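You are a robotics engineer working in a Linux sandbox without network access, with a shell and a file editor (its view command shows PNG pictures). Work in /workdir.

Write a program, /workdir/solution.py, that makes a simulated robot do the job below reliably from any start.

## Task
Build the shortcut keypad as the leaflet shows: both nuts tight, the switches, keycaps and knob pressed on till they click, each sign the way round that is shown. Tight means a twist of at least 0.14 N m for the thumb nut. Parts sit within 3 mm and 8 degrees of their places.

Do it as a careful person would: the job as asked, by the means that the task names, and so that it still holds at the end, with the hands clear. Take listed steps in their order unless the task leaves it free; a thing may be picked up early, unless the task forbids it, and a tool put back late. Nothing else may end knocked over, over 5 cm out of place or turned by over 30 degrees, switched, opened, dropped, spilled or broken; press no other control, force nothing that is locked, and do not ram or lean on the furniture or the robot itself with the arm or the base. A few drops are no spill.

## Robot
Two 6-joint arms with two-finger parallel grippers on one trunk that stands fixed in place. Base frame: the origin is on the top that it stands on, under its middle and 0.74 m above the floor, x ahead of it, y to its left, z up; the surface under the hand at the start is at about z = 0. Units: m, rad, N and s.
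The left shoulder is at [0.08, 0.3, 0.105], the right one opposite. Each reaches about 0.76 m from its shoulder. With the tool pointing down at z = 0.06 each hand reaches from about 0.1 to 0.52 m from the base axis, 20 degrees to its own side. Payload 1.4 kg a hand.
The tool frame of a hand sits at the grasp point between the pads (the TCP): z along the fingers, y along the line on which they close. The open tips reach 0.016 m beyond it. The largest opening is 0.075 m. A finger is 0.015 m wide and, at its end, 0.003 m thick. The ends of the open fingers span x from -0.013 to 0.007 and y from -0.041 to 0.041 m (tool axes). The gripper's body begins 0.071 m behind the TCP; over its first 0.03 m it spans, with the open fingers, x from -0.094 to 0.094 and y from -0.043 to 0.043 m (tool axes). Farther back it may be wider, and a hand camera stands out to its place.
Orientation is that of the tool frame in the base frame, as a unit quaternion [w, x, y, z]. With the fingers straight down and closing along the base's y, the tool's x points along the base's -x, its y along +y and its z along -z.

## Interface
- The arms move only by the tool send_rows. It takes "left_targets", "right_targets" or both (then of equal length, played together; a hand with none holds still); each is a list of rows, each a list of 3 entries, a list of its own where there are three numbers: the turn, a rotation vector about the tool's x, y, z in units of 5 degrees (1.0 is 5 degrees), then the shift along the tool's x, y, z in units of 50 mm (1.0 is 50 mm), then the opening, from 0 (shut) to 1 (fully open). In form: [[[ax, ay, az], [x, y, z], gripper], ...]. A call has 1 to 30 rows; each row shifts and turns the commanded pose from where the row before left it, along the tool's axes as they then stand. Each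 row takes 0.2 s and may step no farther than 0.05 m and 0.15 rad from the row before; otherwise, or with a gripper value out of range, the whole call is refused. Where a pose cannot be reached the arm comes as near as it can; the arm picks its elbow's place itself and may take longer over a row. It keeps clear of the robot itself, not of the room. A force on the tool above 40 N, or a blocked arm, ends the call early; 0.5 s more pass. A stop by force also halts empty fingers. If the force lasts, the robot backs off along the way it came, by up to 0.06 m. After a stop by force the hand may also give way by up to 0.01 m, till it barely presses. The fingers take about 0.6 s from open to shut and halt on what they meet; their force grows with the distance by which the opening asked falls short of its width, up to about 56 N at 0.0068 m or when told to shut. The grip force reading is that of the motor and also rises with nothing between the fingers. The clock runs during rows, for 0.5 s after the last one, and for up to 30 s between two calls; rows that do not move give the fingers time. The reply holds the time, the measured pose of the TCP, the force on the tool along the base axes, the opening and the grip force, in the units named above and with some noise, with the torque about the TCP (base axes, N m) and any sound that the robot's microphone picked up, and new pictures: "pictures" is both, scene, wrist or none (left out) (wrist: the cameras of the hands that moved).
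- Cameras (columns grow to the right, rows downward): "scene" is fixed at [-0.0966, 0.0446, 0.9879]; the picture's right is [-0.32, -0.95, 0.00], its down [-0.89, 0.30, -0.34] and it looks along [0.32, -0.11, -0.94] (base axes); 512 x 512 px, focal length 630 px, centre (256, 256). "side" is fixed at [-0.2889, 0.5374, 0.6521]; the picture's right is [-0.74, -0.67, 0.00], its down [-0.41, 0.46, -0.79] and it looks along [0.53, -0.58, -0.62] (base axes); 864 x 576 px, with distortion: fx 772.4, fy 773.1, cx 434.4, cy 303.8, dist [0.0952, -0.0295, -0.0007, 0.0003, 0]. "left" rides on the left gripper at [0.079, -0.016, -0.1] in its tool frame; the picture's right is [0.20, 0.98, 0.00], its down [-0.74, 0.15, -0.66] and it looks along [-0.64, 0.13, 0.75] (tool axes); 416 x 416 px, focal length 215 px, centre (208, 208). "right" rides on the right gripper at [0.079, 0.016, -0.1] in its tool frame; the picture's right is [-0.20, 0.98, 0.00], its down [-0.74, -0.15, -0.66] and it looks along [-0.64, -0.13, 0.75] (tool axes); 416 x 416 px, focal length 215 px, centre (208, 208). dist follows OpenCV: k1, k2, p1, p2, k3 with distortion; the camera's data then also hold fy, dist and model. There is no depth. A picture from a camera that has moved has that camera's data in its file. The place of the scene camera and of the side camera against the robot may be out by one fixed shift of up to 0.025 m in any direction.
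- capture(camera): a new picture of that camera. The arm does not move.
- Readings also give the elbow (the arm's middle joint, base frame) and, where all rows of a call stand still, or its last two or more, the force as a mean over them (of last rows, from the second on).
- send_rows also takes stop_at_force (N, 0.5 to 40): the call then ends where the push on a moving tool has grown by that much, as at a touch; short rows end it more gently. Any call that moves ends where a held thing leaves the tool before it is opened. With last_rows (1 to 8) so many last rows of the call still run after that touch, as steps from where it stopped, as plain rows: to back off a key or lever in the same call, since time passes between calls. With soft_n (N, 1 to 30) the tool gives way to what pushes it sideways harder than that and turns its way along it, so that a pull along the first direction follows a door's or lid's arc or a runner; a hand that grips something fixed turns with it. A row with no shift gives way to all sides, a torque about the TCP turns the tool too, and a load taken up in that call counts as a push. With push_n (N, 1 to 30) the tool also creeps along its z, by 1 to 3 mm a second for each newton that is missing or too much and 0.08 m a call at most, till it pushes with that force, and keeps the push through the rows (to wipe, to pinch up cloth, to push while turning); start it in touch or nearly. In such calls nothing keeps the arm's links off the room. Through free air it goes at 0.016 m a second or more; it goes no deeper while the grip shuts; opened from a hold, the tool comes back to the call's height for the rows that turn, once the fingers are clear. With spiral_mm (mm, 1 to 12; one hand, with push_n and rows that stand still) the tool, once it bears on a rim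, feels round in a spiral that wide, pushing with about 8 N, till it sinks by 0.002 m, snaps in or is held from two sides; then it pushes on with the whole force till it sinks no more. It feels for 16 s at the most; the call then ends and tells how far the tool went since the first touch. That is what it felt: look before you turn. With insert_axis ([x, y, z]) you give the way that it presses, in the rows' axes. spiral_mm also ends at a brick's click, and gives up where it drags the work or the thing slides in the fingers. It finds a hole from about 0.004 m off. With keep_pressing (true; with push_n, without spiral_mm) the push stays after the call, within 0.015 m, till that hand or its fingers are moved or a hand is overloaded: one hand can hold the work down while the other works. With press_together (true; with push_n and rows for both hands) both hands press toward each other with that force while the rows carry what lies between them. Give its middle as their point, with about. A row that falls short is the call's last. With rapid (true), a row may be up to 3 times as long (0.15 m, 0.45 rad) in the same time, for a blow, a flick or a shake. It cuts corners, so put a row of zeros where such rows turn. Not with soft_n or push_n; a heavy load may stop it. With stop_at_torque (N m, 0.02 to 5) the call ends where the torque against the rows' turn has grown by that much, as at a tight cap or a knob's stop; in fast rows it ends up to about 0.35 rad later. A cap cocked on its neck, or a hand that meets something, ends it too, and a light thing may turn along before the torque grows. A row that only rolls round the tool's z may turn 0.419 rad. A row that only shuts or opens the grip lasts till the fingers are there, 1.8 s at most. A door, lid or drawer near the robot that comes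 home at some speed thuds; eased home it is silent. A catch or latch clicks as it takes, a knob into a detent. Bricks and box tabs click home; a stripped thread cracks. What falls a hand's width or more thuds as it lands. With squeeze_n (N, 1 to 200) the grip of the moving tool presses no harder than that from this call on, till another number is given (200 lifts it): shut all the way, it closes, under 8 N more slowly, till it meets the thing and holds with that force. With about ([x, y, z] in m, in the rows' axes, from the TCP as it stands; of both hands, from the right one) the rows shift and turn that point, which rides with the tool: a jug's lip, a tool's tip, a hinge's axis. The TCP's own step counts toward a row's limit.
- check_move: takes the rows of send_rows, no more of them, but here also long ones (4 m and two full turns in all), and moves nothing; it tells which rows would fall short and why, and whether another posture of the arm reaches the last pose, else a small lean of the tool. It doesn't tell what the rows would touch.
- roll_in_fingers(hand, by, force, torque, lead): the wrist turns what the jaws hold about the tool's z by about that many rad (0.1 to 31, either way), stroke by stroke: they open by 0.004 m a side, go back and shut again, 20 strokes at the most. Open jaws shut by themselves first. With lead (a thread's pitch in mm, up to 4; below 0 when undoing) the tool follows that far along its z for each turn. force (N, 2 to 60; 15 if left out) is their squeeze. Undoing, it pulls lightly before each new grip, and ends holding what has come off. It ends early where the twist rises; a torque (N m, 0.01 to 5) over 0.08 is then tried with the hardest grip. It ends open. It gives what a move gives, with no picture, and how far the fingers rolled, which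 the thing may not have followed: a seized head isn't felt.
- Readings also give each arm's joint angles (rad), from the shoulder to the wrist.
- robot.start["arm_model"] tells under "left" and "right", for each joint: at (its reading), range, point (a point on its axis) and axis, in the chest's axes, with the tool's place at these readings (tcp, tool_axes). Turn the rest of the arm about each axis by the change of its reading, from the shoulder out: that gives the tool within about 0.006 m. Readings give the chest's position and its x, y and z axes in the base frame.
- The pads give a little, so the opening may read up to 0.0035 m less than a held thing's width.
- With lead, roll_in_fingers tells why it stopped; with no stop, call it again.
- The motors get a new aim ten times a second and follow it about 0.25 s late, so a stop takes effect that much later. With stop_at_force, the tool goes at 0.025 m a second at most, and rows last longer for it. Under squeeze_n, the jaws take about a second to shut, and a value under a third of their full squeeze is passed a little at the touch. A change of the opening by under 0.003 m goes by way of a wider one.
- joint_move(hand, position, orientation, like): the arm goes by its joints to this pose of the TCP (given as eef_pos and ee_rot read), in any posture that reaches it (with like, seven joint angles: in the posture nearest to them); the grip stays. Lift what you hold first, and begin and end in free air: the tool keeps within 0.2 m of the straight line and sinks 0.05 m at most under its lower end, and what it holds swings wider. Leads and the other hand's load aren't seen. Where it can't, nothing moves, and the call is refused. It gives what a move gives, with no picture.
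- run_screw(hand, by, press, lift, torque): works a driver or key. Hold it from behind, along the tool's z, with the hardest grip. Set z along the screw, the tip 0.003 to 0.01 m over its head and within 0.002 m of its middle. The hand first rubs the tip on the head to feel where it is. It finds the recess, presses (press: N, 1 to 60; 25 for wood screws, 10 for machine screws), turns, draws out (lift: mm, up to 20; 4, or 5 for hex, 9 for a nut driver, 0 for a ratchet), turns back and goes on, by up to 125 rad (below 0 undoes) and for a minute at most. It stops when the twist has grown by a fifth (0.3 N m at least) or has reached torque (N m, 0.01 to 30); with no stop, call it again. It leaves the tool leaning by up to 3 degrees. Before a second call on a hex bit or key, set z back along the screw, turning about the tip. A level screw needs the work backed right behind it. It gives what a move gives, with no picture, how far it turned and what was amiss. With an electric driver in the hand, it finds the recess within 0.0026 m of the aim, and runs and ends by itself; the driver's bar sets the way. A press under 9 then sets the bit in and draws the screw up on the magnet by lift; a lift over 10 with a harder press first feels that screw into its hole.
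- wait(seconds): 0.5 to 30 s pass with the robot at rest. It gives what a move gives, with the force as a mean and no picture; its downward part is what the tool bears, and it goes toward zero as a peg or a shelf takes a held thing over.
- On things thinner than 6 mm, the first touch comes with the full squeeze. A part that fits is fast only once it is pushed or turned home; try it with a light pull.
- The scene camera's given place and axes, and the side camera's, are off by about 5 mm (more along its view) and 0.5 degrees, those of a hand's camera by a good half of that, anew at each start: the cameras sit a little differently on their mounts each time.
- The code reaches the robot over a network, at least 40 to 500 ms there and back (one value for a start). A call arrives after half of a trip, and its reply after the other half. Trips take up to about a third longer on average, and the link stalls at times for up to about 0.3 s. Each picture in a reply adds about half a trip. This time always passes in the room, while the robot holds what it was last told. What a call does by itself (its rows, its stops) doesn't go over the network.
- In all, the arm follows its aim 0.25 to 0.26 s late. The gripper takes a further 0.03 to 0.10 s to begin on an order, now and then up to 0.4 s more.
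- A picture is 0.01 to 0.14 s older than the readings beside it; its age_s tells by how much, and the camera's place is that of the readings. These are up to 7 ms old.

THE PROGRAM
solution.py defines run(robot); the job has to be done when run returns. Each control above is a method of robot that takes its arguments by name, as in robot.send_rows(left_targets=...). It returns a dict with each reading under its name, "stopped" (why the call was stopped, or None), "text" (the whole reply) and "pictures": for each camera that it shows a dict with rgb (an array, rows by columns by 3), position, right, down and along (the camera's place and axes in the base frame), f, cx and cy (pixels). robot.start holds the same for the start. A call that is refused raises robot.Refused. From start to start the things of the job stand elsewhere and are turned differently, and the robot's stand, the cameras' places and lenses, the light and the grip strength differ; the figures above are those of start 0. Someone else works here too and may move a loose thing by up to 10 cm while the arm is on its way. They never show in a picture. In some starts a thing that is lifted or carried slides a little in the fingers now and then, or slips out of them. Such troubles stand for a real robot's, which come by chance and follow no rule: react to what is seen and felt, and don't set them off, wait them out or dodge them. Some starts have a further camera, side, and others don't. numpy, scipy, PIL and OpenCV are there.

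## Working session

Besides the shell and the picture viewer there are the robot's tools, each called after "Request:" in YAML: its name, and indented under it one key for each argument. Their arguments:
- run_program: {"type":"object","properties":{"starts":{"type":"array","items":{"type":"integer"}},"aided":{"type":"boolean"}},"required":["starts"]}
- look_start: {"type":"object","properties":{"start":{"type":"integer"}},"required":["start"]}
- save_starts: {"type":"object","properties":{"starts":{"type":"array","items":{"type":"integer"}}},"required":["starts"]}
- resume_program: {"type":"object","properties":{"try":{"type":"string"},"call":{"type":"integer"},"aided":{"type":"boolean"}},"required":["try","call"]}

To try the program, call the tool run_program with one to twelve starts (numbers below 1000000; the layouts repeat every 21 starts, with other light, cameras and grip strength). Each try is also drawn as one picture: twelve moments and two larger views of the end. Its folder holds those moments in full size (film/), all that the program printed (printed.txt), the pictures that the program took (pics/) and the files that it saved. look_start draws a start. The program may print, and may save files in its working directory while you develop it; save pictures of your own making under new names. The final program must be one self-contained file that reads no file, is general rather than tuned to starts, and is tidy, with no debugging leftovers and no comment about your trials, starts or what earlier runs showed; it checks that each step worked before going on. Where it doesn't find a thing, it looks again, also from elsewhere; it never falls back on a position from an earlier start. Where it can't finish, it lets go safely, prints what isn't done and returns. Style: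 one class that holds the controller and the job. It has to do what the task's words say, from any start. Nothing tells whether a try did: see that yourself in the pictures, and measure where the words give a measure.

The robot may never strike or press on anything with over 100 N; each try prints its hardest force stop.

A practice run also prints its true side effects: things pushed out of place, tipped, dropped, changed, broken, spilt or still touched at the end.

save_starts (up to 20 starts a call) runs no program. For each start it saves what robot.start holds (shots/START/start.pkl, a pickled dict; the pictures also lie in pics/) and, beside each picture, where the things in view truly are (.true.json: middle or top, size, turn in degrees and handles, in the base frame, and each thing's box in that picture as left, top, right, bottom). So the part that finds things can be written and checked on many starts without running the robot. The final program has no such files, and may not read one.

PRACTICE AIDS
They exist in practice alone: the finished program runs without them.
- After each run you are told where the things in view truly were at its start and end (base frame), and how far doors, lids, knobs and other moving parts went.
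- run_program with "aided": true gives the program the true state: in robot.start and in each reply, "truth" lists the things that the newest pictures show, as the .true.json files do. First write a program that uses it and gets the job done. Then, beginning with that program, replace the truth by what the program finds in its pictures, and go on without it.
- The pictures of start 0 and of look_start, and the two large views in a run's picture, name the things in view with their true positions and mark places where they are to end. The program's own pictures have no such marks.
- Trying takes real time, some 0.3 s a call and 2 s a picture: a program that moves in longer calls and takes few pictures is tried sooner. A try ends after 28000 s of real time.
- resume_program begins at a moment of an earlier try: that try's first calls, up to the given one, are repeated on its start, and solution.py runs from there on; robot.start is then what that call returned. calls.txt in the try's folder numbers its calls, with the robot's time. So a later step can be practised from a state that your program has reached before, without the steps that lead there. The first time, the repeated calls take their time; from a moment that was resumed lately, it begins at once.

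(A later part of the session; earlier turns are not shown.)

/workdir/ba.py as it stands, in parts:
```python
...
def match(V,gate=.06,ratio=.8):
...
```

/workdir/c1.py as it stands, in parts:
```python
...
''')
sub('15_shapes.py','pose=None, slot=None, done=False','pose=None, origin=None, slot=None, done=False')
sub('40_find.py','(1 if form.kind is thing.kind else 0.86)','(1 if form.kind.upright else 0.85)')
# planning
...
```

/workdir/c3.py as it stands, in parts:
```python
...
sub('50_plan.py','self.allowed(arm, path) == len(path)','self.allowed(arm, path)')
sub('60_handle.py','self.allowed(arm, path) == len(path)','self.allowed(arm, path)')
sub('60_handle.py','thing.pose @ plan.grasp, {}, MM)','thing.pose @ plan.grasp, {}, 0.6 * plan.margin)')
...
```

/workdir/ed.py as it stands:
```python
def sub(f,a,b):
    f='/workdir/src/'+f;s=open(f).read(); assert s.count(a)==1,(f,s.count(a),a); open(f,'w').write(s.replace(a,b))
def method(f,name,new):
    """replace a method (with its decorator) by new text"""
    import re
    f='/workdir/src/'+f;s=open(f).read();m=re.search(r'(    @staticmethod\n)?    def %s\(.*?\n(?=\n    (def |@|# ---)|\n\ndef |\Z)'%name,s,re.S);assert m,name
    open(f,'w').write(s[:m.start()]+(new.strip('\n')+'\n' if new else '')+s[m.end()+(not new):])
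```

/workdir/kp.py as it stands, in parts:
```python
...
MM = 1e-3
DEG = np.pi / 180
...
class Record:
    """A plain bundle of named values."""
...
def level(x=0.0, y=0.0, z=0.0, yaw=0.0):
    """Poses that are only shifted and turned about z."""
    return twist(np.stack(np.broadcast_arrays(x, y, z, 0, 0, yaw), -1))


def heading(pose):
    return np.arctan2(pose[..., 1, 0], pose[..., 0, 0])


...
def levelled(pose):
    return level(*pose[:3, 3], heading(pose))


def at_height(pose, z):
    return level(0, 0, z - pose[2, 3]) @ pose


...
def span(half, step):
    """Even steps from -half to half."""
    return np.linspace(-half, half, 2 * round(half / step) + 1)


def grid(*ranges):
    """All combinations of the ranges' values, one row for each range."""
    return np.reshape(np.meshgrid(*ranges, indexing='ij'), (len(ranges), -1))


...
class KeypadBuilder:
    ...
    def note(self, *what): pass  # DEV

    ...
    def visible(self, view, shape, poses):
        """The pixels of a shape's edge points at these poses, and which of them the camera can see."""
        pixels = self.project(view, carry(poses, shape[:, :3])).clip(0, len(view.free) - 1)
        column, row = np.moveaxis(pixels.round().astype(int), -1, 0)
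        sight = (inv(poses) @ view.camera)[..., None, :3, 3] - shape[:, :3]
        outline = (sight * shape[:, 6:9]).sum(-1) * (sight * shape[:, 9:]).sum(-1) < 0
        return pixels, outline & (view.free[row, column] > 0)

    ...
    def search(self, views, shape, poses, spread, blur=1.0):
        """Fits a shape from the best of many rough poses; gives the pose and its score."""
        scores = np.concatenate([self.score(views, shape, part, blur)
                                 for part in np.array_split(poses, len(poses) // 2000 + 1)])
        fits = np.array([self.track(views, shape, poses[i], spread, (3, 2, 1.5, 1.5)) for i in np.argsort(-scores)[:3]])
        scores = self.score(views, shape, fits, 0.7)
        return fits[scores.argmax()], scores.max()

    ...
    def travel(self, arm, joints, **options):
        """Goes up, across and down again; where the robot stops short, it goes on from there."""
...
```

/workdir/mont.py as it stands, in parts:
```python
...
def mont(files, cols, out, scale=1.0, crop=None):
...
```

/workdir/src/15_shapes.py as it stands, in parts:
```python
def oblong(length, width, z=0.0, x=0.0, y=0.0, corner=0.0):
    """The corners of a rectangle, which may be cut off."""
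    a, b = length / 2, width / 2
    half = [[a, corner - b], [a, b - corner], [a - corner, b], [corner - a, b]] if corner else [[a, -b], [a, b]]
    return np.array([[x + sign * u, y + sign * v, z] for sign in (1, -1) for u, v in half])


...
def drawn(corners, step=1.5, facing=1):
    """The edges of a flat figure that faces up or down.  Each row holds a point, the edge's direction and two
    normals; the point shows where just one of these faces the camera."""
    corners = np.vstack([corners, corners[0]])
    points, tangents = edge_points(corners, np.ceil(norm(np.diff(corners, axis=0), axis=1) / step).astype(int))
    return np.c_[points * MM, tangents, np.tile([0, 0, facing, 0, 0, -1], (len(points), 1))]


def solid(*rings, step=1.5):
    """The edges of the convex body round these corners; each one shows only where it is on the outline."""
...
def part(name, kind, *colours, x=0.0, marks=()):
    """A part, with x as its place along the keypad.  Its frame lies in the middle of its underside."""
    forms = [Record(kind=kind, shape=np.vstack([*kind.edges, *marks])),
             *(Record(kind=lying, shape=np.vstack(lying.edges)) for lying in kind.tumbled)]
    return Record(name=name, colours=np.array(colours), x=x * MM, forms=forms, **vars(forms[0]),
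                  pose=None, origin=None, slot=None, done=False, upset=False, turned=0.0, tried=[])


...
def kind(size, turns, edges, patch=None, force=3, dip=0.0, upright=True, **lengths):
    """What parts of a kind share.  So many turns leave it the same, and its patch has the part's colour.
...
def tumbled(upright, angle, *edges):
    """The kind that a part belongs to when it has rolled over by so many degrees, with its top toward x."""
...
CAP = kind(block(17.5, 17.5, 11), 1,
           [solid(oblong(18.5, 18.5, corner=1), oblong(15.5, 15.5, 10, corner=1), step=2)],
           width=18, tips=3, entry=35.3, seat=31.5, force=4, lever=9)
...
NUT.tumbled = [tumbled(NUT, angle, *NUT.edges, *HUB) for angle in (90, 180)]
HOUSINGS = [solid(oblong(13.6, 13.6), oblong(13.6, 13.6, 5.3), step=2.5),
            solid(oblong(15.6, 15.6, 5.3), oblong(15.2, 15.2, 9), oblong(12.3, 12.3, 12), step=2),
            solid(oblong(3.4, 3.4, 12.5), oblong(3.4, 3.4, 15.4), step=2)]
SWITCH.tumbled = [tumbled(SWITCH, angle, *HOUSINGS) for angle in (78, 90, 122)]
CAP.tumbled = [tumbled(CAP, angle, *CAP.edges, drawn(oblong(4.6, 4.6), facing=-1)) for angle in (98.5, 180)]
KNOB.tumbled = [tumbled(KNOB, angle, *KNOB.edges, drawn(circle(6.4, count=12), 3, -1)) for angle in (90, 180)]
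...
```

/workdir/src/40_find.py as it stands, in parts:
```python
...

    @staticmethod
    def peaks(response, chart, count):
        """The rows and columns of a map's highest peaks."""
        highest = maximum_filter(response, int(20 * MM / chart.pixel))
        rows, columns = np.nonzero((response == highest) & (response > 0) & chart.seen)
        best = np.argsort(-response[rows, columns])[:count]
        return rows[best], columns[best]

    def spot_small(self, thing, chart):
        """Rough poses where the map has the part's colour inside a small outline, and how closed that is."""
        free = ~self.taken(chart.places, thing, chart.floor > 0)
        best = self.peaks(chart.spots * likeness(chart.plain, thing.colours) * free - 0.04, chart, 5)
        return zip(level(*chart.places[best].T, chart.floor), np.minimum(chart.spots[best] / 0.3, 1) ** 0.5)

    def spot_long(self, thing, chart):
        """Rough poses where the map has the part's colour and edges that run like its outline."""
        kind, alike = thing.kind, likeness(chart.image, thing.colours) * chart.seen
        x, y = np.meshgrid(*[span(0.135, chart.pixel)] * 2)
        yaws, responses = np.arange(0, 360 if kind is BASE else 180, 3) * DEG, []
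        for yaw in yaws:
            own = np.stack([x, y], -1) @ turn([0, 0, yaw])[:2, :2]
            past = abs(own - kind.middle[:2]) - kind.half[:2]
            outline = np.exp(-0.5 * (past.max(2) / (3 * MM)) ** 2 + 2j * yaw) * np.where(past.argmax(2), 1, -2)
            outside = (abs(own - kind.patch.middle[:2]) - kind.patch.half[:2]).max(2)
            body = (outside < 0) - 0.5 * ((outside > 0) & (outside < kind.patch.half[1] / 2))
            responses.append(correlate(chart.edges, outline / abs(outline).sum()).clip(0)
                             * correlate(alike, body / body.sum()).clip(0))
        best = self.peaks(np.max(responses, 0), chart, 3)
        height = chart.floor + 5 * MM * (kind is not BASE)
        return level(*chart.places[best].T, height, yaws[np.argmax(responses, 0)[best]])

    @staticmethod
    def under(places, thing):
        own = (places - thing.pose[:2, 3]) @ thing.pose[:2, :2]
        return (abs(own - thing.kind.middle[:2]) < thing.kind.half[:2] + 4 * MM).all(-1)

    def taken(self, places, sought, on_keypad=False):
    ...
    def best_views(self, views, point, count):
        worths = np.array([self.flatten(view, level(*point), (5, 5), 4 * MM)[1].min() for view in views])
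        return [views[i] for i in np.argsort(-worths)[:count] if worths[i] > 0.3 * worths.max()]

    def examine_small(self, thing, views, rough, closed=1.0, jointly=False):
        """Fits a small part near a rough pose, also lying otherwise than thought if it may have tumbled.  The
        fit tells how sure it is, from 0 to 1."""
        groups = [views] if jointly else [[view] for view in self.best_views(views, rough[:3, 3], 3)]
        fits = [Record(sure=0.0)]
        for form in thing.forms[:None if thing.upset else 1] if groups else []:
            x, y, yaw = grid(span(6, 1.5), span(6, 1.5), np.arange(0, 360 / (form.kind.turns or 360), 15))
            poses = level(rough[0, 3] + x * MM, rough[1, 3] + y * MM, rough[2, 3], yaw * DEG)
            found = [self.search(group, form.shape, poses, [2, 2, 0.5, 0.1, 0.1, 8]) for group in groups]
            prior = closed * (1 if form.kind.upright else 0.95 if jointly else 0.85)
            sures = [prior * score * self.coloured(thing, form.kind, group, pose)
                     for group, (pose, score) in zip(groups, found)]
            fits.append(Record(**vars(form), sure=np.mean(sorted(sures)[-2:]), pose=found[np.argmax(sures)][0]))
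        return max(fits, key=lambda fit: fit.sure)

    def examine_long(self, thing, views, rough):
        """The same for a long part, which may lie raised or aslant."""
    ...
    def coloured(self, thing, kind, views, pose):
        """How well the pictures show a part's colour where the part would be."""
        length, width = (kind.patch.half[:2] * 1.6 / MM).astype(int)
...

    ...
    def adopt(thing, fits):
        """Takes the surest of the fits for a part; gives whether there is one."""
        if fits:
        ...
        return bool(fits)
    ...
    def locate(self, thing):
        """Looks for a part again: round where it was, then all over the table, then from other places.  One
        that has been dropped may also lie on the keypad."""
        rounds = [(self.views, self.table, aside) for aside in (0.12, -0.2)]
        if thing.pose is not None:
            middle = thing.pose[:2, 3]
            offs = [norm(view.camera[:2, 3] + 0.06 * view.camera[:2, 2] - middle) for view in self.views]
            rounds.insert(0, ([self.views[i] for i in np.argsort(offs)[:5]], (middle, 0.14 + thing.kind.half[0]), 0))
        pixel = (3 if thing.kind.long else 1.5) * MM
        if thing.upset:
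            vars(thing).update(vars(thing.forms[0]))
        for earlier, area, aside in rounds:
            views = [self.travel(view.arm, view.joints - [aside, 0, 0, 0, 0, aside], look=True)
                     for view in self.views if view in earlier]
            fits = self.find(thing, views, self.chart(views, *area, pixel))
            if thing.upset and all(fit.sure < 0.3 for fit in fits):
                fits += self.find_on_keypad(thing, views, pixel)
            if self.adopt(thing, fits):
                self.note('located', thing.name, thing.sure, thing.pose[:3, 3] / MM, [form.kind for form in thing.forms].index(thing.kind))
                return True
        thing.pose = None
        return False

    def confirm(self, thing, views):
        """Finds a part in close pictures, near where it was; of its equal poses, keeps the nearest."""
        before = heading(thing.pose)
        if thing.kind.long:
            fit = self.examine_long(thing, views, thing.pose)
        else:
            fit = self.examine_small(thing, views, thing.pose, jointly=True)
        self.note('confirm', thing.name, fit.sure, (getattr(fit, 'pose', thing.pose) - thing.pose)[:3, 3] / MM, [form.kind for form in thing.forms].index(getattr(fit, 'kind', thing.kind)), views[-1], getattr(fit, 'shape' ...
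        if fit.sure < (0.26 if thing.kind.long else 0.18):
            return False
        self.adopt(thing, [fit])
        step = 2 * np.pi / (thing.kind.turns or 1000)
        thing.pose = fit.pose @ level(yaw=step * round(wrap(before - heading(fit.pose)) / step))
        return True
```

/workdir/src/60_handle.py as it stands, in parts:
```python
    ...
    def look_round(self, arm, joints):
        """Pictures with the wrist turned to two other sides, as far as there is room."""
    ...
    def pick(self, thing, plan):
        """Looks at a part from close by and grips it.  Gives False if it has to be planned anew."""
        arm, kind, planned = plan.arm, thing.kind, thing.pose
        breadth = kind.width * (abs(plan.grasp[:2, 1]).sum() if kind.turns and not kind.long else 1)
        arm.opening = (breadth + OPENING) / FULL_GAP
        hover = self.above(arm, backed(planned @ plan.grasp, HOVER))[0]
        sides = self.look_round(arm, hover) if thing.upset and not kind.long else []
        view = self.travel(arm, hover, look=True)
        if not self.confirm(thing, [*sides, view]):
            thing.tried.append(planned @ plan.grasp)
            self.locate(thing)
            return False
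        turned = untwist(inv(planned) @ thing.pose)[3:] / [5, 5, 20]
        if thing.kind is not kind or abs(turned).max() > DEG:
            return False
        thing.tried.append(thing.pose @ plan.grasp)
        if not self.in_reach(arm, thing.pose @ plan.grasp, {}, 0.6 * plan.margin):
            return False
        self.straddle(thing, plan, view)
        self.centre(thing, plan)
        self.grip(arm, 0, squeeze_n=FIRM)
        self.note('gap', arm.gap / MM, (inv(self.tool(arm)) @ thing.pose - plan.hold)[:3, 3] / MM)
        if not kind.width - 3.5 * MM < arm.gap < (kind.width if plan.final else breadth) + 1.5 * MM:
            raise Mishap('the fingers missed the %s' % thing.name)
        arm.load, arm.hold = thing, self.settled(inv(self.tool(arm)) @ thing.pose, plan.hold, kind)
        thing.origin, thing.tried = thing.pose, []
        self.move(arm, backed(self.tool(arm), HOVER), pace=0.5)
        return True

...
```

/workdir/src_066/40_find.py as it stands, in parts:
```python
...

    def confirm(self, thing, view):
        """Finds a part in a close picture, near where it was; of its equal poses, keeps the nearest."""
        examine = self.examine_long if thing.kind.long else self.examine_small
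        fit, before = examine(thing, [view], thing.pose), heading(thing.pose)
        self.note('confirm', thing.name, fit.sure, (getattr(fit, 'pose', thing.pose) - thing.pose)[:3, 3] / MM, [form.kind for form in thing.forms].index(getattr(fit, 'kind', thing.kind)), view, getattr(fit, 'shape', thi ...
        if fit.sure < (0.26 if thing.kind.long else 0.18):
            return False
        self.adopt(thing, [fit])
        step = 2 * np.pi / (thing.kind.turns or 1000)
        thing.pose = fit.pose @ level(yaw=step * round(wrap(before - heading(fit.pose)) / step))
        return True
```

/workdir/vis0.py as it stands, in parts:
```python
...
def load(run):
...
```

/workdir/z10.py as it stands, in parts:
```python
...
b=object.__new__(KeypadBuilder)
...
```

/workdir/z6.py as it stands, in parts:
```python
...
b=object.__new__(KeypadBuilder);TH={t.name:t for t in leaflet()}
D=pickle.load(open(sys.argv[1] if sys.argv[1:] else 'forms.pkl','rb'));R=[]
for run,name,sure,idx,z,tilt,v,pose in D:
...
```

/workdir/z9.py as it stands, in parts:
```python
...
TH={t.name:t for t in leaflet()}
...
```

View /workdir/view/a.png

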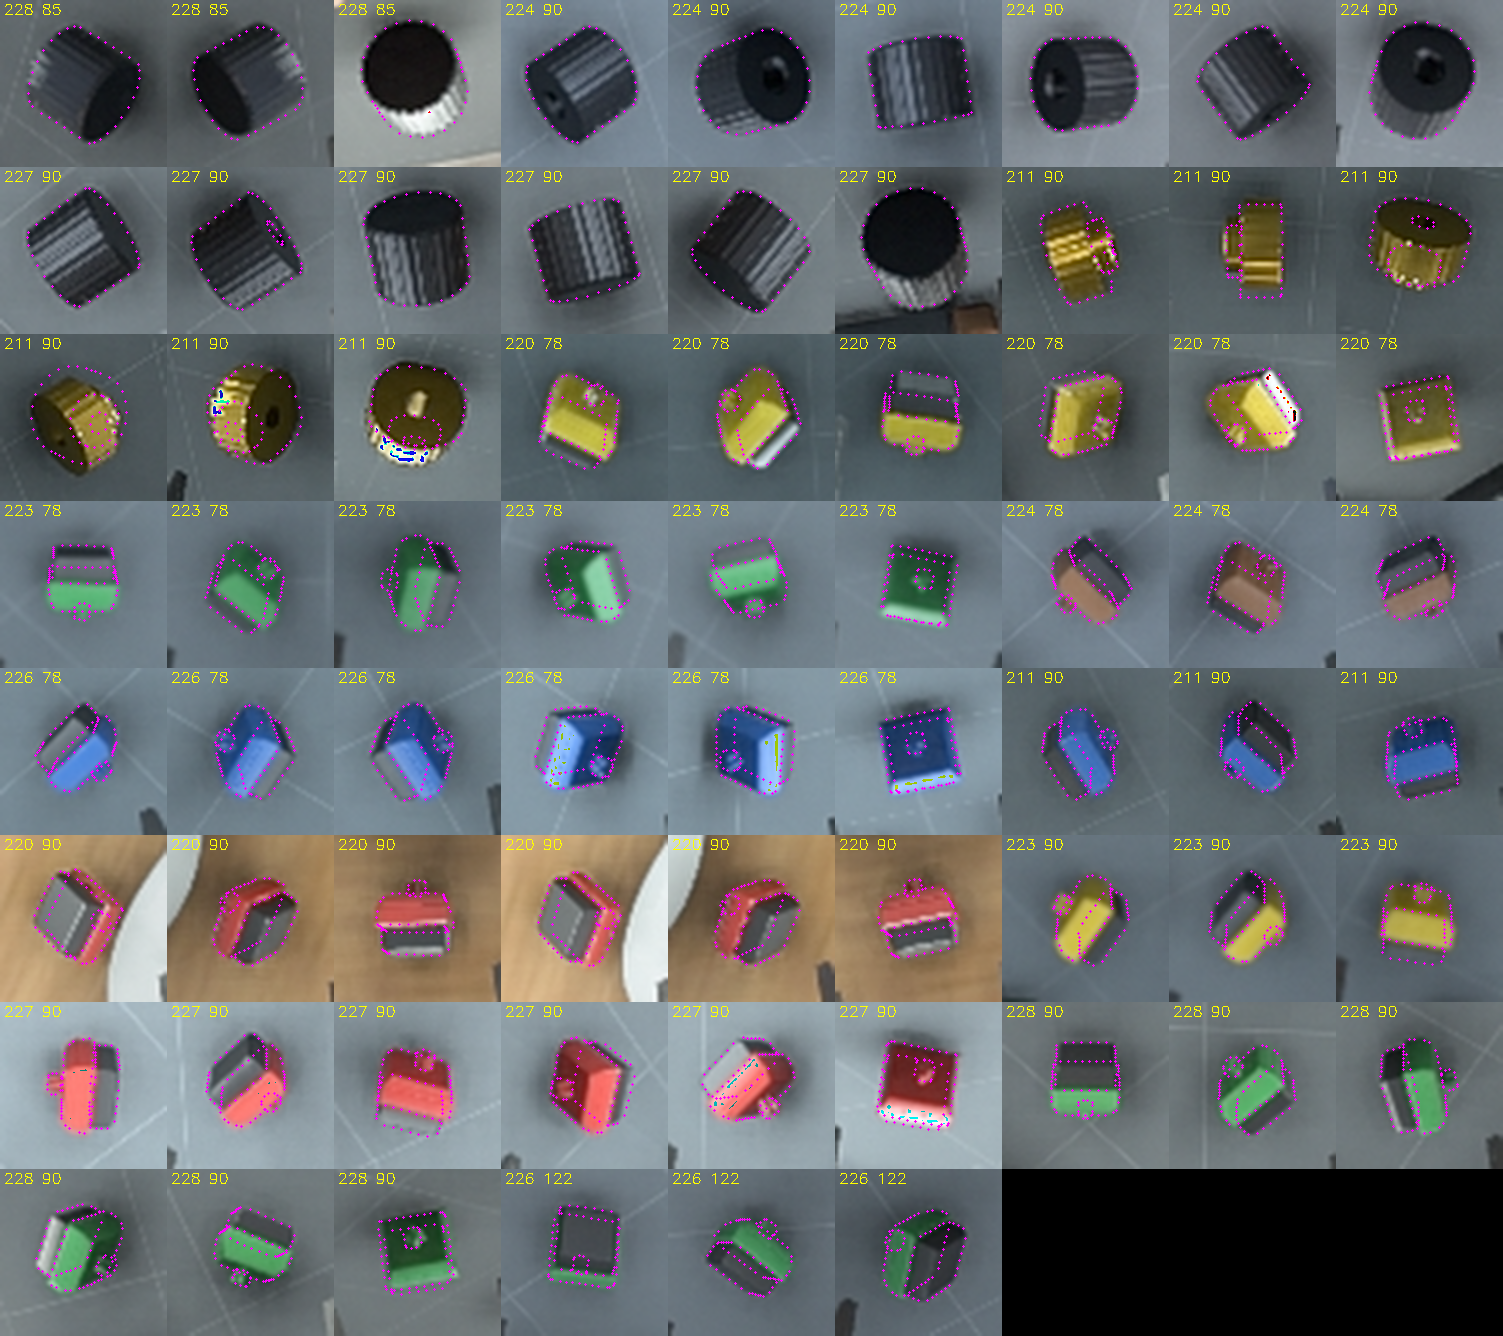

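```bash
cd /workdir && python - <<'E'
from ed import *
sub('15_shapes.py',"""oblong(13.6, 13.6, 5.3), step=2.5),
            solid(oblong(15.6, 15.6, 5.3), oblong(15.2, 15.2, 9), oblong(12.3, 12.3, 12), step=2),
            solid(oblong(3.4, 3.4, 12.5), oblong(3.4, 3.4, 15.4), step=2)]""","""oblong(13.6, 13.6, 5.3), step=3.5),
            solid(oblong(15.6, 15.6, 5.3), oblong(15.2, 15.2, 9), oblong(12.3, 12.3, 12), step=3),
            solid(oblong(3.4, 3.4, 12.5), oblong(3.4, 3.4, 15.4), step=3.5)]""")
sub('15_shapes.py',"CAP.tumbled = [tumbled(CAP, angle, *CAP.edges, drawn(oblong(4.6, 4.6), facing=-1)) for angle in (98.5, 180)]","SOCKET = [solid(oblong(18.2, 18.2, corner=1), oblong(15.3, 15.3, 10, corner=1)), drawn(oblong(4.6, 4.6), facing=-1)]\nCAP.tumbled = [tumbled(CAP, angle, *SOCKET) for angle in (100, 180)]")
method('40_find.py','examine_small','''    @staticmethod
    def around(pose, reach, yaws):
        """Level poses up to so many mm beside a pose, and turned from it by these degrees."""
        x, y, yaw = grid(span(reach, 1.5), span(reach, 1.5), yaws)
        return levelled(pose) @ level(x * MM, y * MM, 0, yaw * DEG)

    def examine_small(self, thing, views, rough, closed=1.0):
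        """Fits a small part near a rough pose, in all its forms if it may have tumbled.  The fit tells how sure
        it is, from 0 to 1."""
        views, fits = self.best_views(views, rough[:3, 3], 3), [Record(sure=0.0)]
        for form in thing.forms:
            if views and (thing.vague or form.kind is thing.kind):
                yaws = np.arange(0, 360 / (form.kind.turns or 360), 15)
                poses = self.around(rough, 6, yaws if thing.vague or form.kind.upright else span(10, 5))
                found = [self.search([view], form.shape, poses, [2, 2, 0.5, 0.1, 0.1, 8]) for view in views]
                sures = [closed * score * self.coloured(thing, form.kind, [view], pose)
                         for view, (pose, score) in zip(views, found)]
                fits.append(Record(**vars(form), sure=np.mean(sorted(sures)[-2:]), pose=found[np.argmax(sures)][0]))
        return max(fits, key=lambda fit: fit.sure)

    def tell_form(self, thing, views):
        """Tells from close pictures of several sides how a part lies: by how well and how many edges match."""
        fits = []
        for form in thing.forms:
            yaws = np.arange(0, 360 / (form.kind.turns or 360), 15)
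            for half in np.array_split(yaws, 1 + (form.kind.turns == 1)):
                rough = self.search(views, form.shape, self.around(thing.pose, 10.5, half), [2, 2, *[0.1] * 3, 8])[0]
                merit = 0.0
                for view in views:
                    pose, score = self.search([view], form.shape, rough[None], [1, 1, *[0.1] * 3, 1])
                    merit += score * self.visible(view, form.shape, pose)[1].sum() ** 0.76
                fits.append(Record(**vars(form), pose=pose, sure=merit * self.coloured(thing, form.kind, views, rough)))
        self.note('forms', np.array([fit.sure for fit in fits]))
        self.adopt(thing, fits)
        thing.vague = False
''')
sub('40_find.py','''        """Finds a part in close pictures, near where it was; of its equal poses, keeps the nearest."""
        before = heading(thing.pose)
        if thing.kind.long:
            fit = self.examine_long(thing, views, thing.pose)
        else:
            fit = self.examine_small(thing, views, thing.pose, jointly=True)
''','''        """Finds a part in a close picture, near where it was; of its equal poses, keeps the nearest."""
        examine = self.examine_long if thing.kind.long else self.examine_small
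        fit, before = examine(thing, [view], thing.pose), heading(thing.pose)
''')
sub('40_find.py',"def confirm(self, thing, views):","def confirm(self, thing, view):")
sub('40_find.py',"thing.kind)), views[-1], getattr","thing.kind)), view, getattr")
sub('40_find.py','''        if thing.upset:
            vars(thing).update(vars(thing.forms[0]))
''','''        vars(thing).update(vars(thing.forms[0]) if thing.upset else {}, vague=thing.upset and not thing.kind.long)
''')
sub('60_handle.py','''        sides = self.look_round(arm, hover) if thing.upset and not kind.long else []
        view = self.travel(arm, hover, look=True)
        if not self.confirm(thing, [*sides, view]):
''','''        sides = self.look_round(arm, hover) if thing.vague else []
        view = self.travel(arm, hover, look=True)
        if thing.vague:
            self.tell_form(thing, [*sides, view])
        if not self.confirm(thing, view):
''')
sub('60_handle.py',"            vars(thing).update(vars(thing.forms[0]))\n","            vars(thing).update(vars(thing.forms[0]), vague=True)\n")
sub('15_shapes.py',"upset=False, turned","upset=False, vague=False, turned")
E
./mk.sh; cat > z12.py <<'E'
from z10 import *
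b.note=lambda *w:setattr(b,'last',w[1]);ims=[]
old=[Record(run=d[0][-3:],name=d[1],tilt=d[5],views=[d[6]],pose=d[7]) for d in pickle.load(open('forms.pkl','rb')) if d[5]>70]
for d in old: d.views[0].image=np.float32(d.views[0].image)
for d in sorted(D,key=lambda d:(d.name.split()[-1],d.tilt))+old:
    t=TH[d.name];t.pose=at_height(d.pose,0);b.tell_form(t,d.views);j=[f.kind for f in t.forms].index(t.kind);n=1+('cap' in d.name)
    print(d.run,d.name[-6:],'%3d'%d.tilt,len(d.views),j,'r%.2f'%(b.last[n:].max()/b.last[:n].max()),fmt(b.last) if d.tilt else '','%.2f'%b.examine_small(t,d.views[-1:],t.pose).sure)
    if d.tilt and d.tilt<180: ims+=[ov((d.run,d.tilt,Record(**{**vars(d.views[-1]),'image':d.views[-1].image.astype(np.uint8)}),t.shape,t.pose),3,24)]
mont(ims,10,'view/a.png')
E
time python z12.py
```

```text
211 keycap   0 3 0 r0.77  0.53
220 keycap   0 3 0 r0.70  0.48
223 keycap   0 3 0 r0.89  0.46
226 keycap   0 3 0 r0.87  0.47
227 keycap   0 3 0 r0.67  0.39
220 keycap 101 2 1 r1.15 [18.5 18.1 21.1 21.3 15.9] 0.44
211 knob   0 3 0 r0.96  0.42
220 knob   0 3 0 r0.93  0.40
223 knob   0 3 0 r0.98  0.48
226 knob   0 3 0 r0.98  0.48
227 knob   0 3 0 r0.93  0.45
228 knob   0 3 0 r0.93  0.41
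228 knob  85 3 1 r1.52 [11.1 16.9 12.8 13.7] 0.33
224 knob  90 3 1 r1.76 [12.7 19.6 22.2 15.2] 0.38
224 knob  90 3 1 r1.67 [13.9 20.4 23.3 16.4] 0.41
227 knob  90 3 1 r1.68 [12.2 19.2 20.5 14.4] 0.42
227 knob  90 3 1 r1.66 [11.2 18.5 18.6 14.0] 0.24
224 knob 180 3 2 r1.30 [19.4 13.9 15.6 25.3] 0.47
211 nd nut   0 3 0 r0.92  0.37
220 st nut   0 2 0 r0.87  0.36
220 nd nut   0 3 0 r0.94  0.36
223 nd nut   0 3 0 r0.95  0.45
224 st nut   0 3 0 r0.91  0.39
226 st nut   0 3 0 r0.91  0.37
227 nd nut   0 3 0 r0.87  0.45
228 st nut   0 3 0 r0.92  0.37
211 nd nut  90 3 1 r1.83 [10.7 15.0 19.5 15.3] 0.33
211 nd nut  90 3 2 r1.34 [13.8 15.4 16.6 18.6] 0.17
211 st nut 180 3 2 r1.29 [18.2 16.5 18.6 23.5] 0.35
223 st nut 180 3 2 r1.11 [21.6 18.1 19.3 24.0] 0.33
224 nd nut 180 2 2 r1.59 [10.6 12.7 11.5 16.8] 0.41
224 nd nut 180 3 2 r1.25 [20.1 16.4 16.3 25.1] 0.39
226 nd nut 180 1 2 r1.30 [6.8 7.0 7.0 8.8] 0.40
227 st nut 180 3 2 r1.24 [21.1 18.0 16.3 26.1] 0.38
228 nd nut 180 3 2 r1.66 [13.6 15.4 15.5 22.7] 0.36
220 switch   0 2 0 r0.92  0.41
223 switch   0 3 0 r0.87  0.38
223 switch   0 3 0 r0.89  0.43
224 switch   0 3 0 r0.95  0.51
226 switch   0 3 0 r0.83  0.44
227 switch   0 3 0 r0.88  0.49
228 switch   0 3 0 r0.86  0.43
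220 switch  78 3 1 r1.47 [15.9 22.7 23.3 18.9 20.9 21.8 20.4] 0.28
220 switch  78 3 1 r1.33 [16.3 21.8 20.8 19.7 21.5 18.2 19.3] 0.12
223 switch  78 3 1 r1.44 [15.6 22.4 22.4 20.9 21.3 18.8 19.6] 0.34
223 switch  78 3 1 r1.54 [15.3 23.6 21.6 22.1 20.4 21.5 21.6] 0.36
224 switch  78 3 1 r1.61 [14.6 23.6 18.9 21.3 18.9 17.9 21.5] 0.34
224 switch  78 2 1 r1.30 [12.8 16.7 15.3 14.5 14.5 14.3 14.3] 0.39
226 switch  78 3 1 r1.66 [15.5 25.7 21.5 20.9 20.2 17.8 19.9] 0.41
226 switch  78 3 1 r1.31 [18.8 24.7 24.7 22.7 22.4 21.7 21.6] 0.27
211 switch  90 2 2 r1.19 [10.4 12.0 11.9 12.4 11.9 5.9 5.9] 0.11
211 switch  90 3 2 r1.53 [15.9 21.8 19.2 24.3 19.2 19.7 17.8] 0.39
220 switch  90 3 2 r3.33 [6.9 22.1 21.3 23.1 7.2 8.3 8.3] 0.38
220 switch  90 3 2 r2.98 [7.8 22.7 20.8 23.1 7.3 8.9 9.3] 0.36
223 switch  90 3 2 r1.50 [16.0 23.5 20.3 24.0 20.3 19.8 18.9] 0.37
223 switch  90 2 2 r1.87 [6.4 10.9 9.2 11.5 12.0 7.7 9.0] 0.13
227 switch  90 3 2 r1.68 [16.5 23.4 21.0 27.6 22.2 21.0 20.4] 0.41
227 switch  90 3 2 r1.50 [18.6 26.4 25.6 27.8 27.0 22.9 22.6] 0.35
228 switch  90 3 2 r1.45 [17.1 22.3 19.4 24.8 20.5 18.6 19.9] 0.39
228 switch  90 3 2 r1.42 [17.0 21.3 21.4 24.1 20.5 19.8 19.5] 0.21
226 switch 122 3 3 r1.43 [13.3 7.7 7.2 7.1 6.8 18.7 19.0] 0.27
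159 keycap 180 1 2 r1.09 [10.4 9.8 3.7 3.7 11.4] 0.43
159 keycap 100 1 1 r1.03 [10.0 9.4 10.3 6.9 8.1] 0.38
159 keycap 100 1 1 r1.10 [8.2 8.4 9.2 6.4 7.5] 0.35
159 keycap 100 1 1 r1.64 [7.7 8.2 13.4 13.4 6.3] 0.51
145 keycap 101 1 1 r1.49 [8.4 8.4 12.6 12.1 7.9] 0.46
145 keycap 101 1 1 r1.55 [8.6 8.5 13.3 13.3 6.5] 0.50
223 nd nut  90 1 2 r1.43 [4.2 5.8 5.6 6.0] 0.26
223 nd nut  90 1 1 r1.48 [4.2 5.6 6.2 5.6] 0.28
223 nd nut  90 1 1 r1.53 [5.3 8.1 7.4 6.5] 0.38
223 nd nut  90 1 1 r1.65 [3.4 5.7 5.6 5.5] 0.25
223 nd nut  90 1 1 r1.60 [4.7 5.5 7.6 5.6] 0.34
223 nd nut  90 1 1 r1.46 [4.3 6.3 5.4 5.5] 0.28
223 nd nut  90 1 1 r1.50 [4.7 7.0 6.5 5.6] 0.31
223 nd nut  90 1 1 r1.47 [4.4 6.5 5.8 5.7] 0.29
223 nd nut  90 1 1 r1.45 [5.1 6.7 7.4 5.7] 0.33
223 nd nut  90 1 1 r1.48 [4.2 5.1 6.3 6.0] 0.28
real	1m50.074s
user	1m42.586s
sys	0m6.493s
```

```bash
cd /workdir; ls; wc -l src/*.py; cat mk.sh; cat fin.py
```

```text
__pycache__
a1.py
a10.py
a11.py
a12.py
a13.py
a14.py
a15.py
a16.py
a17.py
a18.py
a19.py
a2.py
a20.py
a21.py
a22.py
a23.py
a24.py
a25.py
a26.py
a27.py
a3.py
a4.py
a5.py
a6.py
a7.py
a8.py
a9.py
ba.py
base.py
c1.py
c2.py
c3.py
cal.py
cal0.pkl
calib0.py
coll.npy
coll.pkl
coll0.npy
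coll1.npy
ctl.py
dev.py
dv.py
e1.py
e2.py
e3.py
e4.py
e5.py
ed.py
exp059.py
exp061.py
exp062.py
exp064.py
exp065.py
exp067.py
exp068.py
fake.py
felt.pkl
fin.py
final.py
finger.pkl
forms.pkl
forms_fit.pkl
g1.py
g2.py
g3.py
g4.py
g5.py
g6.py
g7.py
hard.pkl
hop.py
hs.py
hs2.py
hs3.py
kp.py
lag.pkl
lag2.pkl
lag3.pkl
last.py
lg.py
lg2.py
lr.py
lv.sh
map.pkl
mk.sh
mont.py
o.txt
o1.pkl
o1.py
o1.txt
o2.pkl
o2.txt
p1.py
p2.py
p3.py
p4.py
p5.py
pics
q1.py
q2.py
q3.py
q4.py
q5.py
q6.py
q7.py
q8.py
rp.py
rs.py
runs
shots
sm.py
solution.py
src
src_053
src_058
src_059
src_061
src_066
src_old6
st
start0
t1.py
t10.py
t11.py
t12.py
t13.py
t14.py
t15.py
t16.py
t17.py
t18.py
t19.py
t2.py
t20.py
t21.py
t22.py
t3.py
t4.py
t5.py
t6.py
t7.py
t8.py
t9.py
truth.py
u1.py
u2.py
v1.py
v2.py
v3.py
vf.py
view
views0.pkl
vis0.py
w1.py
w10.py
w11.py
w12.py
w13.py
w14.py
w15.py
w16.py
w2.py
w3.py
w4.py
w5.py
w6.py
w7.py
w8.py
w9.py
x1.py
x2.py
x3.py
y1.py
y2.py
y3.py
y4.py
y5.py
z1.py
z10.py
z11.py
z12.py
z2.py
z3.py
z4.py
z5.py
z6.py
z7.py
z8.py
z9.py
    75 src/00_head.py
    89 src/10_math.py
   167 src/15_shapes.py
   283 src/20_arm.py
   240 src/30_camera.py
   240 src/40_find.py
   199 src/50_plan.py
   554 src/60_handle.py
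    98 src/70_job.py
  1945 total
#!/bin/sh
cd /workdir; cat src/*.py > kp.py; python3 -m pyflakes kp.py 2>/dev/null; python3 -c "import kp"
import re,sys
out=[l for l in open('kp.py') if 'self.note(' not in l and '# DEV' not in l]
t=''.join(out)
t=re.sub(r'\n\n\n(    # -----)',r'\n\n\1',t)
open('final.py','w').write(t)
compile(t,'final.py','exec')
L=t.split('\n');print(len(L),'lines; long:',[(i+1,len(l)) for i,l in enumerate(L) if len(l)>120])
import ast
tree=ast.parse(t)
names=[n.id for n in ast.walk(tree) if isinstance(n,ast.Name) and isinstance(n.ctx,ast.Load)]+[n.attr for n in ast.walk(tree) if isinstance(n,ast.Attribute) and isinstance(n.ctx,ast.Load)]
print('unused defs',[n.name for n in ast.walk(tree) if isinstance(n,(ast.FunctionDef,ast.ClassDef)) and n.name not in names])
print('unused consts',[x.id for n in tree.body if isinstance(n,ast.Assign) for x in n.targets if isinstance(x,ast.Name) and x.id not in names])
for f in ast.walk(tree):
    if isinstance(f,ast.FunctionDef):
        ld={n.id for n in ast.walk(f) if isinstance(n,ast.Name) and isinstance(n.ctx,ast.Load)}
        st={n.id for n in ast.walk(f) if isinstance(n,ast.Name) and isinstance(n.ctx,ast.Store)}|{a.arg for a in f.args.args}
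        if st-ld-{'_'}: print(f.name,st-ld-{'_'})
```

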